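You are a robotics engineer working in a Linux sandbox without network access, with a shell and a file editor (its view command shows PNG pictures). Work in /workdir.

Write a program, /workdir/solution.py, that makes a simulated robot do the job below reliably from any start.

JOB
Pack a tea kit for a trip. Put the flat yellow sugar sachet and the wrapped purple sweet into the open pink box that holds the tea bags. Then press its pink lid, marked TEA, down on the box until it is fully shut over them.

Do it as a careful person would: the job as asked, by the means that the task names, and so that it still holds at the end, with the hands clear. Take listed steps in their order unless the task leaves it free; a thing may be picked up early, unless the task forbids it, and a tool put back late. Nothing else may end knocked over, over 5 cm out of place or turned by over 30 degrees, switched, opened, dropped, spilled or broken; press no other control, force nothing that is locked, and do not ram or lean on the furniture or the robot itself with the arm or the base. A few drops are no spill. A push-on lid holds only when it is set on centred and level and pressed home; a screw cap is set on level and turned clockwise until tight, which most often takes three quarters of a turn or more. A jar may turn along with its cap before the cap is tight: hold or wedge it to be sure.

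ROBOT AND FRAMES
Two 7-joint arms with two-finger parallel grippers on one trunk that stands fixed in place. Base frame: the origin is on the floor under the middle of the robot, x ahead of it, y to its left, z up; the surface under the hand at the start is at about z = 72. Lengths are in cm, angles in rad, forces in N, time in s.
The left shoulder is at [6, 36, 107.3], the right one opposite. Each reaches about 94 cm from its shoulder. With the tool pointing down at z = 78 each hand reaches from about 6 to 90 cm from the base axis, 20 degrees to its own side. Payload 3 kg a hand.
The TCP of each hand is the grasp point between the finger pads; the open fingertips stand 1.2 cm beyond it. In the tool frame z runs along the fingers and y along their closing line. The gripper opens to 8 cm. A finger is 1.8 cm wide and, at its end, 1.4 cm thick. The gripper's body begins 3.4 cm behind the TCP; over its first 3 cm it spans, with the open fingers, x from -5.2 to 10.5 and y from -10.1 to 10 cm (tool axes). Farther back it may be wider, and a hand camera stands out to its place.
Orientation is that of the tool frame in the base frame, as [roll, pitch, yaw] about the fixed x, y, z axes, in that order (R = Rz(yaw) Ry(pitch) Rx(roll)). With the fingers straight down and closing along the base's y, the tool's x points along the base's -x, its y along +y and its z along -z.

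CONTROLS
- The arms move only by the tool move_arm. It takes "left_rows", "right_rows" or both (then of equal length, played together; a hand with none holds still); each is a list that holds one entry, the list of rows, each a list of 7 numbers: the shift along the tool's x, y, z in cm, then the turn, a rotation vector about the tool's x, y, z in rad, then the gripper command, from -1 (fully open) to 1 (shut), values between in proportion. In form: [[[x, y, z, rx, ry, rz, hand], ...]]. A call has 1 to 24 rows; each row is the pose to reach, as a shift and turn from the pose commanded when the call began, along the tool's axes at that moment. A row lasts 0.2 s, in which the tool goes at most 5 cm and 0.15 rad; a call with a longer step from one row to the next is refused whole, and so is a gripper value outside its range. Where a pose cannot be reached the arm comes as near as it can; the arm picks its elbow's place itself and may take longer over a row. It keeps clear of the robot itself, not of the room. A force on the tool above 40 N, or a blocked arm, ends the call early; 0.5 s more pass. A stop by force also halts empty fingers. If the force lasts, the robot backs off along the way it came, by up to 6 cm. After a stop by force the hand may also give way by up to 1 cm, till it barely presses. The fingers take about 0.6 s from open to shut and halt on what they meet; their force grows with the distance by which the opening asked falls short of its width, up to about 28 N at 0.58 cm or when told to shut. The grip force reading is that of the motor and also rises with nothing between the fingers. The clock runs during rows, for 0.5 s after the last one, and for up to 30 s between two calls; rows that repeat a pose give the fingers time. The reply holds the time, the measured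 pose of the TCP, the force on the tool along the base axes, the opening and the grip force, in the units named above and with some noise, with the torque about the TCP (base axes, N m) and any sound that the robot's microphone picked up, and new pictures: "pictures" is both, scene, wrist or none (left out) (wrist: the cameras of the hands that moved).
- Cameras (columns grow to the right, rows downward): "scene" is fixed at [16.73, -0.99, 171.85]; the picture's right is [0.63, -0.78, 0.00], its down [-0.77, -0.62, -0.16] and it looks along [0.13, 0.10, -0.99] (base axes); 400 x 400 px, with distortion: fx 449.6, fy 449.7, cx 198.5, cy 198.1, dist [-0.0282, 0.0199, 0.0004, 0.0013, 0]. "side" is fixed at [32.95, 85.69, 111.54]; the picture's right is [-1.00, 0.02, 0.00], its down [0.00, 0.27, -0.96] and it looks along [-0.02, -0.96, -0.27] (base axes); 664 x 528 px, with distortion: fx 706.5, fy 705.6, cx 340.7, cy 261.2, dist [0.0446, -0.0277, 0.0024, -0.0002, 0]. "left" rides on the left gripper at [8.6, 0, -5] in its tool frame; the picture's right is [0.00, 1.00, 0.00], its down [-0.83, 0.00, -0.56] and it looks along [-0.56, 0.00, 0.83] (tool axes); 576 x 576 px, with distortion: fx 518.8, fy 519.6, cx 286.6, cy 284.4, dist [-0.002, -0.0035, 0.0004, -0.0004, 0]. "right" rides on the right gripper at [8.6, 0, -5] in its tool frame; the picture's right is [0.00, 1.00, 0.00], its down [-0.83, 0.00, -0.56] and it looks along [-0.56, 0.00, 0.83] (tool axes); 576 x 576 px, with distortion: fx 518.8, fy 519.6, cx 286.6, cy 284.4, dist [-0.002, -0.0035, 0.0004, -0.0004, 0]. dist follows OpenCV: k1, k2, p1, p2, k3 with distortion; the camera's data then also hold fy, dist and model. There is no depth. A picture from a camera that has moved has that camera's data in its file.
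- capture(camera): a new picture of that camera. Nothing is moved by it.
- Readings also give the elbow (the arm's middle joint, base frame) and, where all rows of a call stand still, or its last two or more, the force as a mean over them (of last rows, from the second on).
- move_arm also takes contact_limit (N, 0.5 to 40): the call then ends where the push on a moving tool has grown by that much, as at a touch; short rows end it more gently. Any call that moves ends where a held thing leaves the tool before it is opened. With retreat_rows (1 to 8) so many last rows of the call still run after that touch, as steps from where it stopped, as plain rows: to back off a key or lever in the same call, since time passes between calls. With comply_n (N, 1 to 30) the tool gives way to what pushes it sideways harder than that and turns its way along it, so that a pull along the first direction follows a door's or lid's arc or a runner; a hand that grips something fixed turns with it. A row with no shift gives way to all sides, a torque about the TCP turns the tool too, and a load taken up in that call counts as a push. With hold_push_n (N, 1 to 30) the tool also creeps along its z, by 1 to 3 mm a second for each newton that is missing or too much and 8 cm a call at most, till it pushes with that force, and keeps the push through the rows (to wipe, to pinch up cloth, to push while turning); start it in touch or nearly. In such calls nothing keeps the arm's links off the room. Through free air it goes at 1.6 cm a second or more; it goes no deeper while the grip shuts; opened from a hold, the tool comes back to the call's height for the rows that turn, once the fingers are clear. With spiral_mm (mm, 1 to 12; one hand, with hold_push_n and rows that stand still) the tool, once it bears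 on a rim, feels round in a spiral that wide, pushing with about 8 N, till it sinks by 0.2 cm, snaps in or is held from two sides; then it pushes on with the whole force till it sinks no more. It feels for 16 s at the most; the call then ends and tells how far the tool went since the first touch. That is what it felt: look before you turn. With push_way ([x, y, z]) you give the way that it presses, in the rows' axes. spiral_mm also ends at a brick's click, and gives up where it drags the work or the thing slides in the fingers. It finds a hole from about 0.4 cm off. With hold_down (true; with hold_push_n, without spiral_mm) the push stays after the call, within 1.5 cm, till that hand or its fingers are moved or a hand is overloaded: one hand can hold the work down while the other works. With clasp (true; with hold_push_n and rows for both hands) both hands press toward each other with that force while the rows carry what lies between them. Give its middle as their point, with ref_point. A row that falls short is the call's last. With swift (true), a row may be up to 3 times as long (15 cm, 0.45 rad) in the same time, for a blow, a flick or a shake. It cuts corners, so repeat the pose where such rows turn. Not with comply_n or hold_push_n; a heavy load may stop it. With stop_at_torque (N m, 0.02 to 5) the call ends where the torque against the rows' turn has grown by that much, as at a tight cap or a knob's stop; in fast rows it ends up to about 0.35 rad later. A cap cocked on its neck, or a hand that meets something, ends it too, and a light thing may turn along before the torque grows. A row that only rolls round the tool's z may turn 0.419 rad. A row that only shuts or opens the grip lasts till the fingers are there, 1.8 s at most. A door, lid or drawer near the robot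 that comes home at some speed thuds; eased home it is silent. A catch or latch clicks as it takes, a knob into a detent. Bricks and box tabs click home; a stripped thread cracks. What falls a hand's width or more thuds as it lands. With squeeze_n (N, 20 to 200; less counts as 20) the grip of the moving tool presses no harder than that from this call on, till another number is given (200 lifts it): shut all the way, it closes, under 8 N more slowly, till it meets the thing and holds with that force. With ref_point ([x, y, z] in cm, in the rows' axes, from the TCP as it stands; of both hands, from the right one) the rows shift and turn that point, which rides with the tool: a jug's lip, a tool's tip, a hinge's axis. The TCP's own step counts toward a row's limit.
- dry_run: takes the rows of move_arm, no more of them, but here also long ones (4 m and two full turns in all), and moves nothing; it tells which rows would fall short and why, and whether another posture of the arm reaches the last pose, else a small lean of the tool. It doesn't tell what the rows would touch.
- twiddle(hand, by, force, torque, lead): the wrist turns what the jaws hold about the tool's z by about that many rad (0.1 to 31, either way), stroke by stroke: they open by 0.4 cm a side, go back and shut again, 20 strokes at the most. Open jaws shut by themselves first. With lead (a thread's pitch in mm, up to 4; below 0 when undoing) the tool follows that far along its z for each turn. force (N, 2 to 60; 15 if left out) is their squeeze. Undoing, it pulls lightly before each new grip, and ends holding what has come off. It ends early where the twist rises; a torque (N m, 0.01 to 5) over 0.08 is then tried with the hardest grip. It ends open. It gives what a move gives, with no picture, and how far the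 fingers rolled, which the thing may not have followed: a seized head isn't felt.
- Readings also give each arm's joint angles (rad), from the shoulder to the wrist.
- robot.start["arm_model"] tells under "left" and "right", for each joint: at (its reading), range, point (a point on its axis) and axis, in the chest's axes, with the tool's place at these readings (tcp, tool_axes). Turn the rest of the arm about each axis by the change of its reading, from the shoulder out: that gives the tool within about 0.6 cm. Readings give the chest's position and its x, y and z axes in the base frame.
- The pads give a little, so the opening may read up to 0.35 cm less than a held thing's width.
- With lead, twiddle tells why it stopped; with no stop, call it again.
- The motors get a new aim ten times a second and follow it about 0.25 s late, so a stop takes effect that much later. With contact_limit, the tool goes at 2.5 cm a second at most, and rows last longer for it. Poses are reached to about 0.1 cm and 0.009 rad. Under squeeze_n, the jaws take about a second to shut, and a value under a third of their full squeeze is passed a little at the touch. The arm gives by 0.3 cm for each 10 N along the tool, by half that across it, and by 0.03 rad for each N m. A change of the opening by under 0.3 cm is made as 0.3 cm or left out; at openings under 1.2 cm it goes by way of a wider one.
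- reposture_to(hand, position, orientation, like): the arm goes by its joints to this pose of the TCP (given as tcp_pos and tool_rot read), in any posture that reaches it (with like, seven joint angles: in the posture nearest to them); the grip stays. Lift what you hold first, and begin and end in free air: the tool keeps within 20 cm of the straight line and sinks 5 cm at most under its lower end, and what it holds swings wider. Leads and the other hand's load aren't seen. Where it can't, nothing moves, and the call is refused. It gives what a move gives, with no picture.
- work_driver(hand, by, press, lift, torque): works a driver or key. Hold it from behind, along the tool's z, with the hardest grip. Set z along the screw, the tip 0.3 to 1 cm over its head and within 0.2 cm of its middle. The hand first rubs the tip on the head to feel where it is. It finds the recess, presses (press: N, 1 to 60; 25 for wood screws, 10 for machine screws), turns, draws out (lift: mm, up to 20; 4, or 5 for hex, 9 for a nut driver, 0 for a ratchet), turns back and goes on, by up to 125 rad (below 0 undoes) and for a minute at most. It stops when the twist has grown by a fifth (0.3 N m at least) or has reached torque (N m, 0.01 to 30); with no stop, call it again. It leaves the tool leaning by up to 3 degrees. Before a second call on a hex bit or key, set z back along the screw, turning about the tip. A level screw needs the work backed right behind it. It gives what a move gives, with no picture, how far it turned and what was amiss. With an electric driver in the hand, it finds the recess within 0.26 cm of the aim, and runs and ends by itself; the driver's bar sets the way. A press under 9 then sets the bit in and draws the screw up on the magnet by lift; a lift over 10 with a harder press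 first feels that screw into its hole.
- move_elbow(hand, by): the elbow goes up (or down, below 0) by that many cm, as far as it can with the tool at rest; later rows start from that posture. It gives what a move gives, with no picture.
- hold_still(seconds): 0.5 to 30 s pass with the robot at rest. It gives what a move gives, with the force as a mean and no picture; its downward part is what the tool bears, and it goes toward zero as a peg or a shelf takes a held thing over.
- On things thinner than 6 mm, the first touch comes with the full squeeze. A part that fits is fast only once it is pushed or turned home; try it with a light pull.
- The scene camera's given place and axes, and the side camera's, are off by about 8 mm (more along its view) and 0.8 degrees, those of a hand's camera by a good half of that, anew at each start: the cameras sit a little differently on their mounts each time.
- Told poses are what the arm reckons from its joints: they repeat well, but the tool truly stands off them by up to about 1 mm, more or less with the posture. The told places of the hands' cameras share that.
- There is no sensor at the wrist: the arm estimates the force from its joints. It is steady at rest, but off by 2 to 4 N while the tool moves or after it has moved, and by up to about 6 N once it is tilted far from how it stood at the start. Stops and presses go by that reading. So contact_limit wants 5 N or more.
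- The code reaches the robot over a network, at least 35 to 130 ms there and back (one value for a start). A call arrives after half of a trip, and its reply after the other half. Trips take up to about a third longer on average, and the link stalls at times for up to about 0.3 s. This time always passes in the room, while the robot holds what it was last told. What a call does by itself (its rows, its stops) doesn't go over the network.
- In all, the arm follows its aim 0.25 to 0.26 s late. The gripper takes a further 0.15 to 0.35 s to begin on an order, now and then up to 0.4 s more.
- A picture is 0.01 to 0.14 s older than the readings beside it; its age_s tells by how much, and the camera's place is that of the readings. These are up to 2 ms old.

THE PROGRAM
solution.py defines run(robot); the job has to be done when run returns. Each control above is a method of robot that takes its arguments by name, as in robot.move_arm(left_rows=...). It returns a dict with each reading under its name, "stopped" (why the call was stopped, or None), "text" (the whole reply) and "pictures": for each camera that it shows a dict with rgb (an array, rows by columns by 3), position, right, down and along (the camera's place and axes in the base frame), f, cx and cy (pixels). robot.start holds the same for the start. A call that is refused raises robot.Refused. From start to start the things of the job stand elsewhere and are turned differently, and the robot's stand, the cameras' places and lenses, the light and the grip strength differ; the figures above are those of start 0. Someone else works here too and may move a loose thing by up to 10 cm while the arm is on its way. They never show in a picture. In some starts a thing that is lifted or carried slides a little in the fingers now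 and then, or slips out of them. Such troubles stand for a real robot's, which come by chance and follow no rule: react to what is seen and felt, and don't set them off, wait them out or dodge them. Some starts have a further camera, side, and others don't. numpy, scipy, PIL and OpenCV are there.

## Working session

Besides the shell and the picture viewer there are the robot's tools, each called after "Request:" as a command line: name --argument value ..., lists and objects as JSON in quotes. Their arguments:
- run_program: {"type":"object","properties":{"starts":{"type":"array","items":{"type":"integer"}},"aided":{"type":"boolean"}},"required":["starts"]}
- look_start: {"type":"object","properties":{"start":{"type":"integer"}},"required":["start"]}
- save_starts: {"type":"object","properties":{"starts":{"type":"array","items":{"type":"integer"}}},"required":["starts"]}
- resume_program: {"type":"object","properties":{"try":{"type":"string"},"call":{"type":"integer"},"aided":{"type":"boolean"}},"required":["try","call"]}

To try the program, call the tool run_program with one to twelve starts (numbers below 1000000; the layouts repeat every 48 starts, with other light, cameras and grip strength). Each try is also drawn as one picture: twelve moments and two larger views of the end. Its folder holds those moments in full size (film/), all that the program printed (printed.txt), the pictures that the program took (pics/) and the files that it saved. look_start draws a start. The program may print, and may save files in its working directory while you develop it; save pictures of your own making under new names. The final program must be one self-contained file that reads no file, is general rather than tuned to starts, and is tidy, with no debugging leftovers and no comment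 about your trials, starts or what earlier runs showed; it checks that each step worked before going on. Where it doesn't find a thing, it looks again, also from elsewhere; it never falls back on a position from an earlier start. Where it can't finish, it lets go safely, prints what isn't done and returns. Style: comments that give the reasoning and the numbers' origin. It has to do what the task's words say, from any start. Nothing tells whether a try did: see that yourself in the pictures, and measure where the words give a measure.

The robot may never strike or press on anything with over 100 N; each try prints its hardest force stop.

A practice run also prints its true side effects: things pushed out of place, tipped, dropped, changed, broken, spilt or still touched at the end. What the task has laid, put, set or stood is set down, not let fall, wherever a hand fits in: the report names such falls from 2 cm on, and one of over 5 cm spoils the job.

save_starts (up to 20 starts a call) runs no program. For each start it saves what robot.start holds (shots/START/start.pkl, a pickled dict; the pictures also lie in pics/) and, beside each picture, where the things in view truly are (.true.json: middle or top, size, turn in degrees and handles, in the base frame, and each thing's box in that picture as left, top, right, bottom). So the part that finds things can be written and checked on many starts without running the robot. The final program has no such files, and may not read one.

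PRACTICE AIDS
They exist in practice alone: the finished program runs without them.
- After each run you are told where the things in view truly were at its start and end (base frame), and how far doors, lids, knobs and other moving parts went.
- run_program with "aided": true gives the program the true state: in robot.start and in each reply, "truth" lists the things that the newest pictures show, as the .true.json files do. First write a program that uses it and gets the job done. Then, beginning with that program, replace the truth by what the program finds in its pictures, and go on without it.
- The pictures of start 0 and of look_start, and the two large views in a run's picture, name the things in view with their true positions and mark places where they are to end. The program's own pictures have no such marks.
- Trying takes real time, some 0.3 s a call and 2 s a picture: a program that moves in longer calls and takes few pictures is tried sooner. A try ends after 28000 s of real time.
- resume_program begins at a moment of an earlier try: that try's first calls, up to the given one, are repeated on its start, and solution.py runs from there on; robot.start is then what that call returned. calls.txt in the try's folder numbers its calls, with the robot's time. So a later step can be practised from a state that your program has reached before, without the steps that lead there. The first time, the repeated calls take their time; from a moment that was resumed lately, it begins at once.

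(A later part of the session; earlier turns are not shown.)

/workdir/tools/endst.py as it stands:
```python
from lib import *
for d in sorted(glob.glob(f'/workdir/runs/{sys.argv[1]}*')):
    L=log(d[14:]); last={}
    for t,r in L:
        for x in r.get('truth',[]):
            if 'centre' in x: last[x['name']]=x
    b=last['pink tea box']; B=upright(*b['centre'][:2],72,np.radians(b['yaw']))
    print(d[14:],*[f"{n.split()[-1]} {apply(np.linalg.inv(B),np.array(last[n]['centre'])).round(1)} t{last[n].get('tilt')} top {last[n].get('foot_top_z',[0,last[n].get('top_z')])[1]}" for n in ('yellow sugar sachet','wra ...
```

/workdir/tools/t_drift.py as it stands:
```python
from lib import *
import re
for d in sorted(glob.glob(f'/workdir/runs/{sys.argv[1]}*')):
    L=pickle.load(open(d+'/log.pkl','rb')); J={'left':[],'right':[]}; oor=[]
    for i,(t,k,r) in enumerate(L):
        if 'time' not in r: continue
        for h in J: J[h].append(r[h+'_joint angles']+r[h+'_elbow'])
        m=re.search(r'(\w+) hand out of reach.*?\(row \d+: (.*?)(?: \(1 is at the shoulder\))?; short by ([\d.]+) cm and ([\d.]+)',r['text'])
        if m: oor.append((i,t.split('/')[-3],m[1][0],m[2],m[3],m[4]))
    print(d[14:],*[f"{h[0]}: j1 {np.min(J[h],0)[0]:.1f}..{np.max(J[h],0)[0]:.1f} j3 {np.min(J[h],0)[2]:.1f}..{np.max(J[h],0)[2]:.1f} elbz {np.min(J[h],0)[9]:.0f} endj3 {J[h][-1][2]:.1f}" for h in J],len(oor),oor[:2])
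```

Request:
run_program --starts '[161,162,163,165,166,167,168,169,170,171,173,174]' --aided true

```text
start 161: the program ran to its end; ended at 178 s after 113 calls; force stops 0; side effects: sugar stick is still touched; picture: runs/035_start161/film.png
truly, at the start (base frame, cm): yellow sugar sachet middle [40.0, -10.0, 72.3]; pink tea box top [28.9, -0.9, 72.3], turned -128.0 degrees; wrapped sweet middle [29.8, 12.6, 72.5], turned -76.0 degrees; pink tea box middle [28.9, -0.9, 74.3], turned -128.0 degrees; gold-banded cup middle [54.2, 27.8, 75.5], turned 165.0 degrees; pink sugar box lid middle [61.5, -5.0, 76.5], turned 28.0 degrees; water bottle middle [70.0, -31.0, 82.6], turned -90.0 degrees; sponge middle [57.0, -28.0, 73.6]; pink sugar box middle [61.5, -5.0, 74.3], turned 28.0 degrees; gold-banded cup middle [56.6, 17.6, 75.5], turned 175.0 degrees; small paper scrap middle [70.4, 42.7, 72.1], its own corners [[69.9, 43.8, 72.1], [69.9, 41.6, 72.1], [70.9, 41.6, 72.1], [70.9, 43.8, 72.0]], 100% lying open; pink tea box lid middle [39.0, 29.0, 72.5], turned -90.0 degrees; tea bag middle [28.9, -0.9, 74.4]; tea bag middle [28.9, -0.9, 73.6]; teaspoon middle [59.0, -41.0, 72.7], turned -1.0 degrees; black napkin holder middle [72.5, 11.5, 75.7], turned -140.0 degrees
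truly, at the end (base frame, cm): yellow sugar sachet middle [40.8, 59.9, 101.1]; pink tea box top [28.9, -0.9, 72.3], turned -128.0 degrees; wrapped sweet middle [29.8, 12.6, 72.5], turned -76.0 degrees; pink tea box middle [28.9, -0.9, 74.3], turned -128.0 degrees; teaspoon middle [60.0, -46.0, 72.7], turned 3.0 degrees; pink tea box lid middle [39.0, 29.0, 72.5], turned -90.0 degrees; gold-banded cup middle [54.2, 27.8, 75.5], turned 165.0 degrees
truly, parts that move: kettle base contact slides from 0 (shut) to 4 (open) mm: -0 at the start, -0 to -0 on the way, -0 at the end
S: the left arm was stopped: stopped in row 1 (left hand
S: the sachet is nowhere to be seen.
S: the sachet is nowhere to be seen.
Not done: the sachet is not known to be packed; the sweet is not known to be packed; the tea box is not shut.

start 162: the program ran to its end; ended at 332 s after 183 calls; force stops 0; side effects: none; picture: runs/035_start162/film.png
truly, at the start (base frame, cm): yellow sugar sachet middle [40.0, -5.0, 72.3]; pink tea box top [32.9, 13.6, 72.3], turned -169.0 degrees; wrapped sweet middle [50.9, 14.7, 72.5], turned 138.0 degrees; pink tea box middle [32.9, 13.6, 74.3], turned -169.0 degrees; pink sugar box lid middle [61.5, 0.0, 76.5], turned 28.0 degrees; pink tea box lid middle [39.0, 34.0, 72.5], turned -90.0 degrees; pink sugar box middle [61.5, 0.0, 74.3], turned 28.0 degrees; gold-banded cup middle [54.2, 32.8, 75.5], turned 165.0 degrees; sponge middle [57.0, -23.0, 73.6]; water bottle middle [70.0, -26.0, 82.6], turned -90.0 degrees; gold-banded cup middle [56.6, 22.6, 75.5], turned 175.0 degrees; tea bag middle [32.9, 13.6, 74.4]; kettle base contact middle [81.5, -3.0, 74.6], slid to -0.0 (shut 0.0, open 0.4); black kettle base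 middle [81.5, -3.0, 73.2], turned -90.0 degrees; small paper scrap middle [70.4, 47.7, 72.1], its own corners [[69.9, 48.8, 72.1], [69.9, 46.6, 72.1], [70.9, 46.6, 72.1], [70.9, 48.8, 72.0]], 100% lying open; black napkin holder middle [72.5, 16.5, 75.7], turned -140.0 degrees
truly, at the end (base frame, cm): yellow sugar sachet middle [32.9, 13.6, 75.1]; pink tea box top [33.0, 13.6, 72.3], turned -169.0 degrees; wrapped sweet middle [31.2, 14.4, 75.4], turned 70.0 degrees; pink tea box middle [33.0, 13.6, 74.3], turned -169.0 degrees; gold-banded cup middle [54.2, 32.8, 75.5], turned 165.0 degrees
truly, parts that move: kettle base contact slides from 0 (shut) to 4 (open) mm: -0 at the start, -0 to -0 on the way, -0 at the end
S: the sweet has to be laid down and taken anew.
Done: the sachet and the sweet are in the tea box and its lid is shut.

start 163: the program ran to its end; ended at 257 s after 151 calls; force stops 0; side effects: none; picture: runs/035_start163/film.png
truly, at the start (base frame, cm): yellow sugar sachet middle [45.0, -15.0, 72.3]; pink tea box top [34.9, 10.1, 72.3], turned -37.0 degrees; wrapped sweet middle [34.6, -1.0, 72.5], turned -71.0 degrees; pink tea box middle [34.9, 10.1, 74.3], turned -37.0 degrees; pink sugar box lid middle [66.5, -10.0, 76.5], turned 28.0 degrees; pink tea box lid middle [44.0, 24.0, 72.5], turned -90.0 degrees; gold-banded cup middle [59.2, 22.8, 75.5], turned 165.0 degrees; pink sugar box middle [66.5, -10.0, 74.3], turned 28.0 degrees; tea bag middle [34.9, 10.1, 74.4]; tea bag middle [34.9, 10.1, 73.6]; gold-banded cup middle [61.6, 12.6, 75.5], turned 175.0 degrees; sponge middle [62.0, -33.0, 73.6]; small paper scrap middle [75.4, 37.7, 72.1], its own corners [[74.9, 38.8, 72.1], [74.9, 36.6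, 72.1], [75.9, 36.6, 72.1], [75.9, 38.8, 72.0]], 100% lying open; black napkin holder middle [77.5, 6.5, 75.7], turned -140.0 degrees
truly, at the end (base frame, cm): yellow sugar sachet middle [34.9, 10.0, 75.1]; pink tea box top [34.9, 10.1, 72.3], turned -37.0 degrees; wrapped sweet middle [35.5, 8.2, 75.4], turned -153.0 degrees; pink tea box middle [34.9, 10.1, 74.3], turned -37.0 degrees; teaspoon middle [65.0, -51.0, 72.7], turned 3.0 degrees; teaspoon middle [64.0, -46.0, 72.7], turned -1.0 degrees; sponge middle [62.0, -33.0, 73.6]
truly, parts that move: kettle base contact slides from 0 (shut) to 4 (open) mm: -0 at the start, -0 to -0 on the way, -0 at the end
Done: the sachet and the sweet are in the tea box and its lid is shut.

start 165: the program ran to its end; ended at 238 s after 140 calls; force stops 0; side effects: none; picture: runs/035_start165/film.png
truly, at the start (base frame, cm): yellow sugar sachet middle [45.0, -10.0, 72.3]; pink tea box top [33.5, 2.0, 72.3], turned 91.0 degrees; wrapped sweet middle [37.8, -22.5, 72.5], turned -45.0 degrees; pink tea box middle [33.5, 2.0, 74.3], turned 91.0 degrees; sponge middle [62.0, -28.0, 73.6]; pink sugar box lid middle [66.5, -5.0, 76.5], turned 28.0 degrees; water bottle middle [75.0, -31.0, 82.6], turned -90.0 degrees; pink sugar box middle [66.5, -5.0, 74.3], turned 28.0 degrees; gold-banded cup middle [59.2, 27.9, 75.5], turned 165.0 degrees; gold-banded cup middle [61.6, 17.6, 75.5], turned 175.0 degrees; tea bag middle [33.5, 2.0, 74.4]; pink tea box lid middle [44.0, 29.0, 72.5], turned -90.0 degrees; teaspoon middle [64.0, -41.0, 72.7], turned -1.0 degrees; black napkin holder middle [77.5, 11.5, 75.7], turned -140.0 degrees
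truly, at the end (base frame, cm): yellow sugar sachet middle [33.2, 1.9, 75.0]; pink tea box top [33.2, 2.0, 72.3], turned 92.0 degrees; wrapped sweet middle [32.2, 0.3, 75.4], turned -29.0 degrees; pink tea box middle [33.2, 2.0, 74.3], turned 92.0 degrees; teaspoon middle [65.0, -46.0, 72.7], turned 3.0 degrees; teaspoon middle [64.0, -41.0, 72.7], turned -1.0 degrees
truly, parts that move: kettle base contact slides from 0 (shut) to 4 (open) mm: -0 at the start, -0 to -0 on the way, -0 at the end
Done: the sachet and the sweet are in the tea box and its lid is shut.

start 166: the program ran to its end; ended at 229 s after 135 calls; force stops 0; side effects: none; picture: runs/035_start166/film.png
truly, at the start (base frame, cm): yellow sugar sachet middle [40.0, -15.0, 72.3]; pink tea box top [31.8, 9.2, 72.3], turned 30.0 degrees; wrapped sweet middle [30.0, 0.2, 72.5], turned -64.0 degrees; pink tea box middle [31.8, 9.2, 74.3], turned 30.0 degrees; pink sugar box lid middle [61.5, -10.0, 76.5], turned 28.0 degrees; pink sugar box middle [61.5, -10.0, 74.3], turned 28.0 degrees; gold-banded cup middle [54.2, 22.8, 75.5], turned 165.0 degrees; small paper scrap middle [70.4, 37.7, 72.1], its own corners [[69.9, 38.8, 72.1], [69.9, 36.6, 72.1], [70.9, 36.6, 72.1], [70.9, 38.8, 72.0]], 100% lying open; gold-banded cup middle [56.6, 12.6, 75.5], turned 175.0 degrees; water bottle middle [70.0, -36.0, 82.6], turned -90.0 degrees; pink tea box lid middle [39.0, 24.0, 72.5], turned -90.0 degrees; black napkin holder middle [72.5, 6.5, 75.7], turned -140.0 degrees; sponge middle [57.0, -33.0, 73.6]; kettle base contact middle [81.5, -13.0, 74.6], slid to -0.0 (shut 0.0, open 0.4); black kettle base middle [81.5, -13.0, 73.2], turned -90.0 degrees; tea bag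 middle [31.8, 9.2, 74.4]
truly, at the end (base frame, cm): yellow sugar sachet middle [31.7, 9.2, 75.1]; pink tea box top [31.8, 9.2, 72.3], turned 30.0 degrees; wrapped sweet middle [29.7, 9.3, 75.3], turned -89.0 degrees; pink tea box middle [31.8, 9.2, 74.3], turned 30.0 degrees; teaspoon middle [60.0, -51.0, 72.7], turned 3.0 degrees; teaspoon middle [59.0, -46.0, 72.7], turned -1.0 degrees; sponge middle [57.0, -33.0, 73.6]; water bottle middle [70.0, -36.0, 82.6], turned -90.0 degrees
truly, parts that move: kettle base contact slides from 0 (shut) to 4 (open) mm: -0 at the start, -0 to -0 on the way, -0 at the end
Done: the sachet and the sweet are in the tea box and its lid is shut.

start 167: the program ran to its end; ended at 232 s after 137 calls; force stops 0; side effects: none; picture: runs/035_start167/film.png
truly, at the start (base frame, cm): yellow sugar sachet middle [45.0, -15.0, 72.3]; pink tea box top [35.0, 5.4, 72.3], turned -146.0 degrees; wrapped sweet middle [29.8, -20.2, 72.5], turned 147.0 degrees; pink tea box middle [35.0, 5.4, 74.3], turned -146.0 degrees; sponge middle [62.0, -33.0, 73.6]; gold-banded cup middle [59.2, 22.8, 75.5], turned 165.0 degrees; pink tea box lid middle [44.0, 24.0, 72.5], turned -90.0 degrees; water bottle middle [75.0, -36.0, 82.6], turned -90.0 degrees; pink sugar box lid middle [66.5, -10.0, 76.5], turned 28.0 degrees; pink sugar box middle [66.5, -10.0, 74.3], turned 28.0 degrees; gold-banded cup middle [61.6, 12.6, 75.5], turned 175.0 degrees; teaspoon middle [64.0, -46.0, 72.7], turned -1.0 degrees; tea bag middle [35.0, 5.4, 74.4]; small paper scrap middle [75.4, 37.7, 72.1], its own corners [[74.9, 38.8, 72.1], [74.9, 36.6, 72.1], [75.9, 36.6, 72.1], [75.9, 38.8, 72.0]], 100% lying open; kettle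 base contact middle [86.5, -13.0, 74.6], slid to -0.0 (shut 0.0, open 0.4); black kettle base cord middle [87.4, -34.6, 72.9]
truly, at the end (base frame, cm): yellow sugar sachet middle [35.0, 5.4, 75.1]; pink tea box top [35.0, 5.5, 72.3], turned -147.0 degrees; wrapped sweet middle [32.5, 5.1, 74.9], turned 72.0 degrees; pink tea box middle [35.0, 5.5, 74.3], turned -147.0 degrees; teaspoon middle [65.0, -51.0, 72.7], turned 3.0 degrees; teaspoon middle [64.0, -46.0, 72.7], turned -1.0 degrees; sponge middle [62.0, -33.0, 73.6]
truly, parts that move: kettle base contact slides from 0 (shut) to 4 (open) mm: -0 at the start, -0 to -0 on the way, -0 at the end
Done: the sachet and the sweet are in the tea box and its lid is shut.

start 168: the program ran to its end; ended at 241 s after 139 calls; force stops 0; side effects: none; picture: runs/035_start168/film.png
truly, at the start (base frame, cm): yellow sugar sachet middle [40.0, -15.0, 72.3]; pink tea box top [30.7, 5.0, 72.3], turned 122.0 degrees; wrapped sweet middle [50.6, -16.7, 72.5], turned 57.0 degrees; pink tea box middle [30.7, 5.0, 74.3], turned 122.0 degrees; lid middle [70.0, -36.0, 93.0], turned -90.0 degrees; water bottle middle [70.0, -36.0, 82.6], turned -90.0 degrees; pink sugar box lid middle [61.5, -10.0, 76.5], turned 28.0 degrees; pink sugar box middle [61.5, -10.0, 74.3], turned 28.0 degrees; sponge middle [57.0, -33.0, 73.6]; gold-banded cup middle [54.2, 22.8, 75.5], turned 165.0 degrees; kettle base contact middle [81.5, -13.0, 74.6], slid to -0.0 (shut 0.0, open 0.4); pink tea box lid middle [39.0, 24.0, 72.5], turned -90.0 degrees; black kettle base middle [81.5, -13.0, 73.2], turned -90.0 degrees; gold-banded cup middle [56.6, 12.6, 75.5], turned 175.0 degrees; black kettle base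 cord middle [82.4, -34.6, 72.9]; black kettle base plug middle [87.3, -43.0, 80.5], turned -90.0 degrees
truly, at the end (base frame, cm): yellow sugar sachet middle [30.7, 4.8, 75.1]; pink tea box top [30.7, 4.9, 72.3], turned 122.0 degrees; wrapped sweet middle [30.7, 2.7, 75.3], turned 12.0 degrees; pink tea box middle [30.7, 4.9, 74.3], turned 122.0 degrees; teaspoon middle [60.0, -51.0, 72.7], turned 3.0 degrees; teaspoon middle [59.0, -46.0, 72.7], turned -1.0 degrees; lid middle [70.0, -36.0, 93.0], turned -90.0 degrees; sponge middle [57.0, -33.0, 73.6]; water bottle middle [70.0, -36.0, 82.6], turned -90.0 degrees; clear zip bag middle [68.1, 80.5, 72.9]
truly, parts that move: kettle base contact slides from 0 (shut) to 4 (open) mm: -0 at the start, -0 to -0 on the way, -0 at the end
Done: the sachet and the sweet are in the tea box and its lid is shut.

start 169: the program ran to its end; ended at 246 s after 142 calls; force stops 0; side effects: none; picture: runs/035_start169/film.png
truly, at the start (base frame, cm): yellow sugar sachet middle [35.0, -10.0, 72.3]; pink tea box top [36.0, 16.1, 72.3], turned 102.0 degrees; wrapped sweet middle [22.8, 19.0, 72.5], turned -98.0 degrees; pink tea box middle [36.0, 16.1, 74.3], turned 102.0 degrees; pink sugar box lid middle [56.5, -5.0, 76.5], turned 28.0 degrees; pink sugar box middle [56.5, -5.0, 74.3], turned 28.0 degrees; gold-banded cup middle [51.6, 17.6, 75.5], turned 175.0 degrees; black napkin holder middle [67.5, 11.5, 75.7], turned -140.0 degrees; tea bag middle [36.0, 16.1, 74.4]; kettle base contact middle [76.5, -8.0, 74.6], slid to -0.0 (shut 0.0, open 0.4); gold-banded cup middle [49.2, 27.8, 75.5], turned 165.0 degrees; black kettle base middle [76.5, -8.0, 73.2], turned -90.0 degrees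; small paper scrap middle [65.4, 42.7, 72.1], its own corners [[64.9, 43.8, 72.1], [64.9, 41.6, 72.1], [65.9, 41.6, 72.1], [65.9, 43.8, 72.0]], 100% lying open; sponge middle [52.0, -28.0, 73.6]; pink tea box lid middle [34.0, 29.0, 72.5], turned -90.0 degrees
truly, at the end (base frame, cm): yellow sugar sachet middle [36.0, 16.0, 75.1]; pink tea box top [36.0, 16.1, 72.3], turned 102.0 degrees; wrapped sweet middle [35.3, 14.2, 75.4], turned -24.0 degrees; pink tea box middle [36.0, 16.1, 74.3], turned 102.0 degrees; teaspoon middle [55.0, -46.0, 72.7], turned 3.0 degrees; teaspoon middle [54.0, -41.0, 72.7], turned -1.0 degrees; small paper scrap middle [65.4, 42.7, 72.1], its own corners [[64.9, 43.8, 72.1], [64.9, 41.6, 72.1], [65.9, 41.6, 72.1], [65.9, 43.8, 72.0]], 100% lying open; gold-banded cup middle [49.2, 27.8, 75.5], turned 165.0 degrees; water bottle middle [65.0, -31.0, 82.6], turned -90.0 degrees; sponge middle [52.0, -28.0, 73.6]; clear zip bag middle [63.1, 85.5, 72.9]; paper napkin middle [62.7, 85.3, 72.5], its own corners [[58.2, 90.7, 72.4], [59.9, 79.0, 72.5], [67.2, 80.0, 72.5], [65.6, 91.7, 72.5]], 100% lying open
truly, parts that move: kettle base contact slides from 0 (shut) to 4 (open) mm: -0 at the start, -0 to -0 on the way, -0 at the end
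Done: the sachet and the sweet are in the tea box and its lid is shut.

start 170: the program ran to its end; ended at 285 s after 164 calls; force stops 0; side effects: none; picture: runs/035_start170/film.png
truly, at the start (base frame, cm): yellow sugar sachet middle [45.0, -10.0, 72.3]; pink tea box top [50.5, 11.7, 72.3], turned -70.0 degrees; wrapped sweet middle [49.1, -19.9, 72.5], turned 72.0 degrees; pink tea box middle [50.5, 11.7, 74.3], turned -70.0 degrees; water bottle middle [75.0, -31.0, 82.6], turned -90.0 degrees; pink sugar box lid middle [66.5, -5.0, 76.5], turned 28.0 degrees; gold-banded cup middle [59.2, 27.9, 75.5], turned 165.0 degrees; sponge middle [62.0, -28.0, 73.6]; pink sugar box middle [66.5, -5.0, 74.3], turned 28.0 degrees; pink tea box lid middle [44.0, 29.0, 72.5], turned -90.0 degrees; gold-banded cup middle [61.6, 17.6, 75.5], turned 175.0 degrees; kettle base contact middle [86.5, -8.0, 74.6], slid to -0.0 (shut 0.0, open 0.4); black kettle base middle [86.5, -8.0, 73.2], turned -90.0 degrees; small paper scrap middle [75.4, 42.7, 72.1], its own corners [[74.9, 43.8, 72.1], [74.9, 41.6, 72.1], [75.9, 41.6, 72.1], [75.9, 43.8, 72.0]], 100% lying open; tea bag middle [50.5, 11.7, 74.4]; black kettle base cord middle [87.4, -29.6, 72.9]
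truly, at the end (base frame, cm): yellow sugar sachet middle [50.5, 11.6, 75.0]; pink tea box top [50.5, 11.7, 72.3], turned -70.0 degrees; wrapped sweet middle [50.1, 9.6, 75.3], turned 171.0 degrees; pink tea box middle [50.5, 11.7, 74.3], turned -70.0 degrees; teaspoon middle [65.0, -46.0, 72.7], turned 3.0 degrees; teaspoon middle [64.0, -41.0, 72.7], turned -1.0 degrees
truly, parts that move: kettle base contact slides from 0 (shut) to 4 (open) mm: -0 at the start, -0 to -0 on the way, -0 at the end
S: the sweet has to be laid down and taken anew.
Done: the sachet and the sweet are in the tea box and its lid is shut.

start 171: the program ran to its end; ended at 251 s after 144 calls; force stops 0; side effects: none; picture: runs/035_start171/film.png
truly, at the start (base frame, cm): yellow sugar sachet middle [45.0, -5.0, 72.3]; pink tea box top [34.9, 11.2, 72.3], turned 174.0 degrees; wrapped sweet middle [39.2, -13.4, 72.5], turned -125.0 degrees; pink tea box middle [34.9, 11.2, 74.3], turned 174.0 degrees; lid middle [75.0, -26.0, 93.0], turned -90.0 degrees; water bottle middle [75.0, -26.0, 82.6], turned -90.0 degrees; pink sugar box lid middle [66.5, 0.0, 76.5], turned 28.0 degrees; sponge middle [62.0, -23.0, 73.6]; pink sugar box middle [66.5, 0.0, 74.3], turned 28.0 degrees; pink tea box lid middle [44.0, 34.0, 72.5], turned -90.0 degrees; gold-banded cup middle [59.2, 32.8, 75.5], turned 165.0 degrees; teaspoon middle [64.0, -36.0, 72.7], turned -1.0 degrees; kettle base contact middle [86.5, -3.0, 74.6], slid to -0.0 (shut 0.0, open 0.4); gold-banded cup middle [61.6, 22.6, 75.5], turned 175.0 degrees; black kettle base middle [86.5, -3.0, 73.2], turned -90.0 degrees; black kettle base cord middle [87.4, -24.6, 72.9]
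truly, at the end (base frame, cm): yellow sugar sachet middle [34.9, 11.1, 75.1]; pink tea box top [34.9, 11.1, 72.3], turned 174.0 degrees; wrapped sweet middle [36.3, 9.9, 75.4], turned -124.0 degrees; pink tea box middle [34.9, 11.1, 74.3], turned 174.0 degrees; gold-banded cup middle [59.2, 32.8, 75.5], turned 165.0 degrees
truly, parts that move: kettle base contact slides from 0 (shut) to 4 (open) mm: -0 at the start, -0 to -0 on the way, -0 at the end
Done: the sachet and the sweet are in the tea box and its lid is shut.

start 173: the program ran to its end; ended at 245 s after 143 calls; force stops 0; side effects: none; picture: runs/035_start173/film.png
truly, at the start (base frame, cm): yellow sugar sachet middle [45.0, -10.0, 72.3]; pink tea box top [51.0, 6.0, 72.3], turned -68.0 degrees; wrapped sweet middle [44.8, -18.2, 72.5], turned 167.0 degrees; pink tea box middle [51.0, 6.0, 74.3], turned -68.0 degrees; lid middle [75.0, -31.0, 93.0], turned -90.0 degrees; gold-banded cup middle [59.2, 27.8, 75.5], turned 165.0 degrees; gold-banded cup middle [61.6, 17.6, 75.5], turned 175.0 degrees; water bottle middle [75.0, -31.0, 82.6], turned -90.0 degrees; pink sugar box lid middle [66.5, -5.0, 76.5], turned 28.0 degrees; sponge middle [62.0, -28.0, 73.6]; pink sugar box middle [66.5, -5.0, 74.3], turned 28.0 degrees; pink tea box lid middle [44.0, 29.0, 72.5], turned -90.0 degrees; black napkin holder middle [77.5, 11.5, 75.7], turned -140.0 degrees; tea bag middle [51.0, 6.0, 74.4]; teaspoon middle [64.0, -41.0, 72.7], turned -1.0 degrees; small paper scrap middle [75.4, 42.7, 72.1], its own corners [[74.9, 43.8, 72.1], [74.9, 41.6, 72.1], [75.9, 41.6, 72.1], [75.9, 43.8, 72.0]], 100% lying open
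truly, at the end (base frame, cm): yellow sugar sachet middle [51.2, 6.0, 75.0]; pink tea box top [51.2, 6.1, 72.3], turned -68.0 degrees; wrapped sweet middle [50.9, 4.0, 75.3], turned 171.0 degrees; pink tea box middle [51.2, 6.1, 74.3], turned -68.0 degrees; teaspoon middle [65.0, -46.0, 72.7], turned 3.0 degrees; teaspoon middle [64.0, -41.0, 72.7], turned -1.0 degrees
truly, parts that move: kettle base contact slides from 0 (shut) to 4 (open) mm: -0 at the start, -0 to -0 on the way, -0 at the end
Done: the sachet and the sweet are in the tea box and its lid is shut.

start 174: the program ran to its end; ended at 279 s after 160 calls; force stops 0; side effects: none; picture: runs/035_start174/film.png
truly, at the start (base frame, cm): yellow sugar sachet middle [35.0, -15.0, 72.3]; pink tea box top [38.5, 5.5, 72.3], turned -70.0 degrees; wrapped sweet middle [27.3, -12.3, 72.5], turned -94.0 degrees; pink tea box middle [38.5, 5.5, 74.3], turned -70.0 degrees; lid middle [65.0, -36.0, 93.0], turned -90.0 degrees; pink sugar box lid middle [56.5, -10.0, 76.5], turned 28.0 degrees; gold-banded cup middle [49.2, 22.8, 75.5], turned 165.0 degrees; small paper scrap middle [65.4, 37.7, 72.1], its own corners [[64.9, 38.8, 72.1], [64.9, 36.6, 72.1], [65.9, 36.6, 72.1], [65.9, 38.8, 72.0]], 100% lying open; water bottle middle [65.0, -36.0, 82.6], turned -90.0 degrees; pink sugar box middle [56.5, -10.0, 74.3], turned 28.0 degrees; sponge middle [52.0, -33.0, 73.6]; gold-banded cup middle [51.6, 12.6, 75.5], turned 175.0 degrees; kettle base contact middle [76.5, -13.0, 74.6], slid to -0.0 (shut 0.0, open 0.4); pink tea box lid middle [34.0, 24.0, 72.5], turned -90.0 degrees; black napkin holder middle [67.5, 6.5, 75.7], turned -140.0 degrees; black kettle base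 middle [76.5, -13.0, 73.2], turned -90.0 degrees
truly, at the end (base frame, cm): yellow sugar sachet middle [38.5, 5.8, 75.3]; pink tea box top [38.5, 5.5, 72.3], turned -70.0 degrees; wrapped sweet middle [38.0, 3.8, 75.3], turned -14.0 degrees; pink tea box middle [38.5, 5.5, 74.3], turned -70.0 degrees; teaspoon middle [55.0, -51.0, 72.7], turned 3.0 degrees; teaspoon middle [54.0, -46.0, 72.7], turned -1.0 degrees; sponge middle [52.0, -33.0, 73.6]; clear zip bag middle [63.1, 80.5, 72.9]; paper napkin middle [62.7, 80.3, 72.5], its own corners [[58.2, 85.7, 72.4], [59.9, 74.0, 72.5], [67.2, 75.0, 72.5], [65.6, 86.7, 72.5]], 100% lying open; small paper scrap middle [65.4, 37.7, 72.1], its own corners [[64.9, 38.8, 72.1], [64.9, 36.6, 72.1], [65.9, 36.6, 72.1], [65.9, 38.8, 72.0]], 100% lying open; kettle switch middle [80.7, 75.9, 90.5], turned to 0.0 degrees (shut 0.0, open 14.0)
truly, parts that move: kettle base contact slides from 0 (shut) to 4 (open) mm: -0 at the start, -0 to -0 on the way, -0 at the end; kettle switch turns from 0 (shut) to 14 (open) degrees: 0 at the start, 0 to 0 on the way, 0 at the end
Done: the sachet and the sweet are in the tea box and its lid is shut.
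```

```bash
cd /workdir; grep "pinch" runs/035*/dbg.txt | cut -c10-; cd tools; python endst.py 035; python t_drift.py 035 | cut -c1-260
```

```text
start161/dbg.txt:   pinch 1.4 1.43 [0.1 0.  0.  0.1]
start161/dbg.txt:   pinch 1.1 1.13 [0.1 0.  0.1 0.1]
start162/dbg.txt:   pinch 1.4 1.24 [1.1 1.1 1.8 1.2]
start163/dbg.txt:   pinch 1.4 1.22 [1.1 0.8 1.  0.5]
start165/dbg.txt:   pinch 1.4 1.43 [1.2 0.6 1.  1.2]
start166/dbg.txt:   pinch 1.4 1.23 [1.5 1.  1.7 1.4]
start167/dbg.txt:   pinch 1.4 1.4 [1.2 1.3 1.4 0.9]
start168/dbg.txt:   pinch 1.4 1.22 [1.3 1.3 1.4 1.3]
start169/dbg.txt:   pinch 1.4 1.23 [1.6 1.2 1.9 1.4]
start170/dbg.txt:   pinch 1.4 1.42 [1.5 1.1 1.2 1.4]
start171/dbg.txt:   pinch 1.4 1.22 [1.1 1.3 1.1 0.8]
start173/dbg.txt:   pinch 1.4 1.44 [0.6 0.6 1.  1. ]
start174/dbg.txt:   pinch 1.4 1.35 [0.  0.  0.1 0. ]
start174/dbg.txt:   pinch 1.1 1.14 [0.  0.1 0.  0. ]
start174/dbg.txt:   pinch 0.8 0.6 [6.4 3.3 3.3 2.6]
035_start161 | sachet [-55.2 -28.1  29.1] tNone top 102.1 | sweet [-11.2  -7.6   0.5] t0 top 73.1 | lid [-29.8 -10.4   0.5] t0 top 73.1
035_start162 | sachet [ 0.1 -0.   3.1] tNone top 75.6 | sweet [ 1.6 -1.1  3.4] t31 top 76.7 | lid [0.  0.  4.5] t0 top 77.0
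035_start163 | sachet [ 0.1 -0.1  3.1] tNone top 75.6 | sweet [ 1.6 -1.2  3.4] t29 top 76.8 | lid [0.  0.  4.5] t0 top 77.0
035_start165 | sachet [-0.1  0.   3. ] tNone top 75.5 | sweet [-1.7  1.1  3.4] t32 top 76.7 | lid [0.  0.  4.5] t0 top 77.0
035_start166 | sachet [-0.1  0.1  3.1] tNone top 75.5 | sweet [-1.8  1.1  3.3] t29 top 76.7 | lid [0.  0.  4.5] t0 top 77.0
035_start167 | sachet [0.1 0.1 3.1] tNone top 75.5 | sweet [ 2.3 -1.   2.9] t20 top 76.0 | lid [0.  0.  4.5] t0 top 77.0
035_start168 | sachet [-0.1  0.1  3.1] tNone top 75.6 | sweet [-1.9  1.2  3.3] t29 top 76.7 | lid [-0.   0.   4.5] t0 top 77.0
035_start169 | sachet [-0.1  0.   3.1] tNone top 75.6 | sweet [-1.7  1.1  3.4] t28 top 76.7 | lid [0.  0.  4.5] t0 top 77.0
035_start170 | sachet [ 0.1 -0.   3. ] tNone top 75.5 | sweet [ 1.8 -1.1  3.3] t31 top 76.6 | lid [0.  0.  4.5] t0 top 77.0
035_start171 | sachet [0.  0.  3.1] tNone top 75.6 | sweet [-1.5  1.   3.4] t30 top 76.8 | lid [0.  0.  4.5] t0 top 77.0
035_start173 | sachet [ 0.1 -0.   3. ] tNone top 75.5 | sweet [ 1.8 -1.1  3.3] t31 top 76.6 | lid [-0.   0.   4.5] t0 top 77.0
035_start174 | sachet [-0.3  0.1  3.3] tNone top 76.0 | sweet [ 1.4 -1.1  3.3] t22 top 76.5 | lid [0.  0.  4.5] t0 top 77.0
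035_start161 l: j1 -0.6..1.1 j3 -0.1..0.6 elbz 126 endj3 -0.0 r: j1 -0.6..1.1 j3 -0.0..0.1 elbz 136 endj3 -0.0 0 []
035_start162 l: j1 -0.6..0.8 j3 -0.5..0.4 elbz 133 endj3 -0.0 r: j1 -0.6..1.5 j3 -0.3..0.6 elbz 120 endj3 -0.0 0 []
035_start163 l: j1 -0.6..1.1 j3 -0.3..0.5 elbz 122 endj3 -0.0 r: j1 -0.6..0.5 j3 -0.0..0.1 elbz 139 endj3 -0.0 0 []
035_start165 l: j1 -0.6..1.8 j3 -0.9..0.4 elbz 120 endj3 -0.0 r: j1 -0.6..0.3 j3 -0.0..0.1 elbz 140 endj3 -0.0 0 []
035_start166 l: j1 -0.6..1.1 j3 -0.3..0.5 elbz 123 endj3 -0.0 r: j1 -0.6..0.4 j3 -0.0..0.1 elbz 138 endj3 -0.0 0 []
035_start167 l: j1 -0.6..1.6 j3 -0.4..0.6 elbz 122 endj3 -0.0 r: j1 -0.6..0.1 j3 -0.0..0.1 elbz 140 endj3 -0.0 0 []
035_start168 l: j1 -0.6..1.4 j3 -0.5..1.0 elbz 118 endj3 -0.0 r: j1 -0.6..0.2 j3 -0.0..0.1 elbz 136 endj3 -0.0 0 []
035_start169 l: j1 -0.6..-0.4 j3 -0.0..0.0 elbz 140 endj3 -0.0 r: j1 -0.6..1.6 j3 -0.5..0.5 elbz 117 endj3 -0.0 2 [(68, 'fly', 'r', 'the arm would meet the other arm', '0.3', '0.105'), (69, 'travel', 'r', 'the arm would meet the other arm', '0.3', '0.105')]
035_start170 l: j1 -0.6..1.0 j3 -0.2..0.5 elbz 117 endj3 -0.0 r: j1 -0.6..0.2 j3 -0.0..0.1 elbz 135 endj3 -0.0 0 []
035_start171 l: j1 -0.6..1.3 j3 -0.7..0.6 elbz 125 endj3 -0.0 r: j1 -0.6..0.3 j3 -0.0..0.1 elbz 136 endj3 -0.0 0 []
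035_start173 l: j1 -0.6..1.4 j3 -0.7..0.4 elbz 120 endj3 -0.0 r: j1 -0.6..0.2 j3 -0.0..0.1 elbz 136 endj3 -0.0 0 []
035_start174 l: j1 -0.6..1.7 j3 -0.9..0.4 elbz 125 endj3 -0.0 r: j1 -0.6..1.5 j3 -0.4..0.4 elbz 121 endj3 -0.0 0 []
```

```bash
cd /workdir; ls; cat runs/035_start161/dbg.txt | tail -40; cat runs/035_start161/printed.txt | tail -20
```

```text
__pycache__
pics
runs
shots
solution.py
src
start0
tmp
tools
  look tea box left [27.66 -0.74] (array([28.54, -1.27, 72.  ]), 51.7)
  look sachet left [38.83 -9.75] (array([ 39.31, -10.45,  72.  ]), 35.1)
  look tea box left [28.54 -1.27] (array([28.53, -1.27, 72.  ]), 51.7)
  calib left [ 0.495 -0.047 -0.004 -0.033 -0.574  0.055  0.003  0.001  0.005] [0.92 0.97 1.   1.  ]
  mount left [8.99428, -0.15589, 4.66265, 1.87918, -1.88589, -0.57305]
  look sachet left [ 39.31 -10.45] (array([ 39.89, -10.09,  72.  ]), 34.9)
  survey sachet (array([ 39.92, -10.04,  72.  ]), 34.7) 0
  grasp [0. 0.] 0.38
  again sachet [-0.048 -0.017 -0.001]
  again sachet [ 0.002  0.004 -0.   ]
   pinch 1.4 1.43 [0.1 0.  0.  0.1]
   pinch 1.1 1.13 [0.1 0.  0.1 0.1]
Setback: the left arm was stopped: stopped in row 1 (left hand): the held thing left the tool; the commanded pose is now the measured one.
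  look sachet left [ 39.89 -10.08] None
  look sachet left [24.96  2.21] None
  look sachet left [32.78 -4.02] None
Setback: the sachet is nowhere to be seen.
  look sachet right [ 39.89 -10.08] None
  look sachet left [24.96  2.21] None
  look sachet left [32.78 -4.02] None
Setback: the sachet is nowhere to be seen.
Not done: the sachet is not known to be packed; the sweet is not known to be packed; the tea box is not shut.
S: the left arm was stopped: stopped in row 1 (left hand
S: the sachet is nowhere to be seen.
S: the sachet is nowhere to be seen.
Not done: the sachet is not known to be packed; the sweet is not known to be packed; the tea box is not shut.
```

```bash
cd /workdir; cat src/a_head.py src/c_arm.py
```

```text
"""Pack the tea kit: sugar sachet and sweet into the open tea box, then shut its lid.

The scene camera only says roughly where things are. Everything that needs
precision is measured with a hand camera, whose mounting error is first
calibrated on the tea box. The lid has about 1 mm of play on the box, so a
held thing and the box are measured in one and the same picture just before
they meet. Lengths are in cm, angles in rad, forces in N.
"""
from contextlib import suppress
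from functools import cached_property
from itertools import product

import cv2
import numpy as np
from scipy import ndimage
from scipy.spatial.transform import Rotation

SACHET, SWEET, LID, BOX, SHUT_BOX = "sachet", "sweet", "lid", "tea box", "shut box"

TABLE = 72.0            # from the task
RIM = 4.6               # the box's height
LID_HEIGHT = 1.1
SHUT_HEIGHT = 5.0       # the lid's skirt reaches 0.7 down over the rim
ON_BOX = TABLE + 3.5    # a lid's middle lies at 3.9 or more on the box, at 2 to 3 leaning against it


# ------------------------------------------------------------------ geometry

def pose(position, rotation):
    result = np.eye(4)
    result[:3, :3], result[:3, 3] = rotation, position
    return result


def upright(x, y, z, yaw):
    return pose([x, y, z], Rotation.from_euler("z", yaw).as_matrix())


def offset(step):
    """The pose for a shift and a rotation vector, six numbers in all."""
    return pose(step[:3], Rotation.from_rotvec(step[3:]).as_matrix())


def step_of(transform):
    return np.r_[transform[:3, 3], Rotation.from_matrix(transform[:3, :3]).as_rotvec()]


def apply(transform, points):
    return points @ transform[:3, :3].T + transform[:3, 3]


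def at_height(transform, z):
    return pose([*transform[:2, 3], z], transform[:3, :3])


def levelled(transform):
    return upright(*transform[:3, 3], yaw_of(transform))


def apart(first, second):
    return np.linalg.norm(first[:2, 3] - second[:2, 3])


def tilt_of(transform):
    return np.arccos(np.clip(transform[2, 2], -1, 1))


def yaw_of(transform):
    return np.arctan2(transform[1, 0], transform[0, 0])


def wrap(angle, period=2 * np.pi):
    return (angle + period / 2) % period - period / 2


def ring(length, width, radius, z, facets=6):
    """A rectangle with rounded corners, level at height z."""
    points = []
    for quarter, (sx, sy) in enumerate(((1, 1), (-1, 1), (-1, -1), (1, -1))):
        for angle in (quarter + np.linspace(0, 1, facets + 1)) * np.pi / 2:
            points.append([sx * (length / 2 - radius) + radius * np.cos(angle),
                           sy * (width / 2 - radius) + radius * np.sin(angle), z])
    return np.array(points)


# Convex outlines, measured in close-up pictures. Each thing's origin is the
# middle of its underside and its x runs along its length.
BOX_RIM = ring(9.2, 6.6, 1.2, RIM - 0.03)
BOX_FOOT = ring(9.2, 6.6, 1.2, 0.6)             # below this the wall curves inward
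LID_TOP = ring(10.06, 7.44, 1.5, LID_HEIGHT - 0.1, 4)       # its edge is chamfered
LID_SHAPE = np.vstack([ring(10.06, 7.44, 1.5, 0.0, 4), LID_TOP])
SHAPES = {
    BOX: np.vstack([BOX_FOOT, BOX_RIM]),
    LID: LID_SHAPE,
    SHUT_BOX: np.vstack([BOX_FOOT, LID_SHAPE + [0, 0, SHUT_HEIGHT - LID_HEIGHT]]),
    SACHET: np.vstack([ring(10.0, 1.8, 0.0, 0.2, 0), ring(10.0, 1.8, 0.0, 0.45, 0)]),
    SWEET: np.vstack([ring(3.6, 2.0, 0.0, 0.55, 0), ring(1.8, 1.6, 0.0, 1.1, 0)]),
}


# ---------------------------------------------------------------------- arms

FINGERS_DOWN = np.diag([1.0, -1.0, -1.0, 1.0])      # turns an upright frame into the tool's
FINGERTIP = 1.2                 # beyond the TCP
# A finger's outline from its pad outward, with 0.1 to spare: 1.4 thick at the tip, 2.6 at the root.
FINGER = np.array([[x, y, z] for x in (-1.0, 1.0) for y, z in ((-0.1, -1.3), (1.5, -1.3), (2.7, 3.4), (-0.1, 3.4))])
WIDE_OPEN = 8.0
CRUISE = TABLE + 14.0           # an empty hand passes 5 cm over the cups
# The TCP's level distance from the shoulder, fingers down: the elbow meets its
# stop at 29 and the arm is stretched out at 79.
NEAREST, FARTHEST = 31.0, 77.0
TOUCH = 6.0                     # the force reading is off by up to 4 N in motion


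class Setback(Exception):
    """A step did not work out; the job looks again and repeats it."""


class Arm:
    """One arm. Its poses are upright frames at the TCP, with x toward the hand camera."""

    def __init__(self, robot, side):
        self.robot, self.side, self.reply = robot, side, robot.start
        self.sign = 1.0 if side == "left" else -1.0
        self.shoulder = np.array([6.0, 36.0 * self.sign])
        self.opening = WIDE_OPEN
        # The camera's pose on the hand. Its told place and the hand's differ by
        # up to 2 mm as the wrist turns, so it is read once and then calibrated.
        self.mount = np.linalg.inv(self.at) @ Shot(robot.start["pictures"][side]).camera
        self.calibrated = False
        self.casts = []
        self.snapped = False        # whether the microphone has heard a lid snap home

    def reading(self, name):
        return np.asarray(self.reply[f"{self.side}_{name}"], float)

    @property
    def at(self):
        turn = Rotation.from_euler("xyz", self.reading("tool_rot"))
        return pose(self.reading("tcp_pos"), turn.as_matrix()) @ FINGERS_DOWN

    @property
    def width(self):
        return float(self.reading("grip_width"))

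    def polar(self, where):
        """Distance and heading from the shoulder, height, and the wrist's twist.

        The twist counts from the middle of the last joint's range of +-2.87.
        """
        away = where[:2, 3] - self.shoulder
        heading = np.arctan2(away[1], away[0])
        twist = wrap(yaw_of(where) - np.pi - heading + self.sign * np.pi / 4)
        return np.array([np.linalg.norm(away), heading, where[2, 3], twist])

    def from_polar(self, distance, heading, z, twist):
        x, y = self.shoulder + distance * np.array([np.cos(heading), np.sin(heading)])
        return upright(x, y, z, twist + np.pi + heading - self.sign * np.pi / 4)

    def room(self, spots):
        """How far spots (x, y) lie inside the ring that this arm works well in."""
        distance = np.linalg.norm(spots - self.shoulder, axis=-1)
        return np.minimum(distance - NEAREST, FARTHEST - distance)

    def within_ring(self, where):
        distance, *rest = self.polar(where)
        return self.from_polar(np.clip(distance, NEAREST, FARTHEST), *rest)

    def easier_way(self, where):
        """All the things look the same after half a turn: pick the way that twists the wrist less."""
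        return where if abs(self.polar(where)[3]) <= np.pi / 2 else where @ upright(0, 0, 0, np.pi)

    def above(self, where, z, back=0.0):
        """A pose over a place, turned like it, drawn back toward the camera's side, within the ring."""
        return self.within_ring(self.easier_way(at_height(where, z)) @ upright(back, 0, 0, 0))

    def follow(self, path, **options):
        """Pass through these poses, one a row. Returns why the robot stopped early, or None."""
        grip = float(np.clip(1 - 2 * self.opening / WIDE_OPEN, -1, 1))
        for first in range(0, len(path), 24):
            to_tool = np.linalg.inv(self.at @ FINGERS_DOWN)
            rows = [[*map(float, step_of(to_tool @ where @ FINGERS_DOWN)), grip]
                    for where in path[first:first + 24]]
            self.reply = self.robot.move_arm(**{f"{self.side}_rows": [rows]}, **options)
            self.snapped |= "snap" in self.reply["text"]
            if self.reply["stopped"]:
                return self.reply["stopped"]
        return None

    def line(self, goal, step=3.0):
        start = self.at
        change = step_of(np.linalg.inv(start) @ goal)
        count = int(max(np.linalg.norm(change[:3]) / step, np.linalg.norm(change[3:]) / 0.12)) + 1
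        return [start @ offset(change * (k + 1) / count) for k in range(count)]

    def move(self, goal, step=3.0, **options):
        stopped = self.follow(self.line(goal, step), **options)
        if stopped:
            raise Setback(f"the {self.side} arm was stopped: {stopped}")

    def settle(self, goal, within=0.04):
        """Friction leaves the arm up to 1 mm off after each move, so it corrects until it is there."""
        for _ in range(6):
            error = abs(step_of(np.linalg.inv(self.at) @ goal) * [1, 1, 0.5, 6, 6, 6]).max()
            if error < within:
                return
            if np.linalg.norm(self.reading("ft_force")) > TOUCH + 2.0:
                raise Setback(f"the {self.side} hand bears on something")
            self.move(goal)
        if error > 0.3:
            raise Setback(f"the {self.side} arm does not reach its goal")

    def feel(self, z, step, force=TOUCH):
        """Creep down toward height z; tells whether a touch ended that."""
        return self.follow(self.line(at_height(self.at, z), step), contact_limit=force) is not None

    def rise_to(self, z, step=3.0):
        self.move(at_height(self.at, z), step)

    def swing(self, goal, height):
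        """The way across to a goal, no lower than height. It goes round the shoulder, so it stays in the ring."""
        start, end = self.polar(self.at), self.polar(goal)
        start[2], end[2] = max(start[2], height), max(end[2], height)
        change = end - start
        length = np.linalg.norm([change[0], change[1] * max(start[0], end[0]), change[2]])
        count = int(max(length / 4.0, abs(change[1] + change[3]) / 0.12)) + 1
        return [self.from_polar(*(start + change * k / count)) for k in range(count + 1)]

    def travel(self, goal, height=CRUISE):
        """Up, across and down."""
        first, *path = self.swing(goal, height)
        if first[2, 3] > self.at[2, 3] + 0.3 or tilt_of(self.at) > 0.03:
            self.move(first)
        stopped = self.follow(path)
        if stopped:
            raise Setback(f"the {self.side} arm was stopped: {stopped}")
        if abs(step_of(np.linalg.inv(self.at) @ goal) / [1, 1, 1, 0.1, 0.1, 0.1]).max() > 0.3:
            self.move(goal)

    def plain_posture(self, where):
        """The joint angles that have the whole arm in one upright plane. The sizes are the arm model's."""
        distance, heading, z, twist = self.polar(where)
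        out, up = distance - 8.8, z + 20.7 - 107.3          # from the shoulder to the wrist
        upper, fore, span = 32.66, 39.28, np.hypot(out, up)
        at_shoulder = np.arccos(np.clip((upper ** 2 + span ** 2 - fore ** 2) / (2 * upper * span), -1, 1))
        at_elbow = np.arccos(np.clip((upper ** 2 + fore ** 2 - span ** 2) / (2 * upper * fore), -1, 1))
        lean = np.arctan2(out, up) - at_shoulder - 0.255    # both links are cranked at the elbow
        bend = np.pi - at_elbow + 0.467
        return [-self.sign * heading, lean, 0.0, bend, 0.0, np.pi - lean - bend, self.sign * twist - np.pi / 4]

    def fly(self, goal):
        """Go by the joints to a pose high over the table.

        That undoes the drift of the elbow, which rows alone would let wander
        until a joint meets its stop or the other arm's way is barred.
        """
        if goal[2, 3] > self.at[2, 3] + 0.5:
            self.rise_to(goal[2, 3])
        angles = Rotation.from_matrix((goal @ FINGERS_DOWN)[:3, :3]).as_euler("xyz")
        try:
            self.reply = self.robot.reposture_to(hand=self.side, position=goal[:3, 3].tolist(), orientation=angles.tolist(),
                                                 like=np.array(self.plain_posture(goal)).tolist())
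        except self.robot.Refused:
            self.travel(goal)           # rows at least come as near as they can
        if self.reply["stopped"]:
            raise Setback(f"the {self.side} arm was stopped: {self.reply['stopped']}")

    def park(self):
        """Out to the arm's own side and high: clear of the other arm and of the scene camera's view."""
        goal = self.from_polar(42.0, 0.6 * self.sign, TABLE + 30.0, self.sign * np.pi / 4)
        if np.linalg.norm(goal[:3, 3] - self.at[:3, 3]) > 1.0:
            self.fly(goal)

    def grip(self, opening, **options):
        self.opening = opening
        self.move(self.at, **options)

    def pinch(self):
        """Hold the soft, 1.7 wide sachet by its own spring of about 1.3 N; the least squeeze would crush it.

        It keeps every dent, so the jaws close by their least step of 0.3 until it
        pushes back. They may overshoot and would then open again, so they are told
        to stay where they landed. Empty, they read under 0.3 N.
        """
        for opening in (1.4, 1.1, 0.8):
            self.grip(opening, squeeze_n=200)
            forces = []
            for _ in range(4):
                self.grip(self.width)
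                forces.append(self.reading("gripper_force"))
            print("   pinch", opening, self.width, np.array(forces))  #DBG
            if np.mean(forces[1:]) > 0.6:
                return

    def look(self):
        """A picture from the hand camera. The row at rest keeps it from being older than the pose."""
        self.move(self.at, pictures="wrist")
        shot = Shot(self.reply["pictures"][self.side], self.at @ self.mount, self.casts)
        for side in (1, -1):
            shot.fingers |= shot.region(apply(self.at, (FINGER + [0, self.width / 2, 0]) * [1, side, 1]))
        return shot
```

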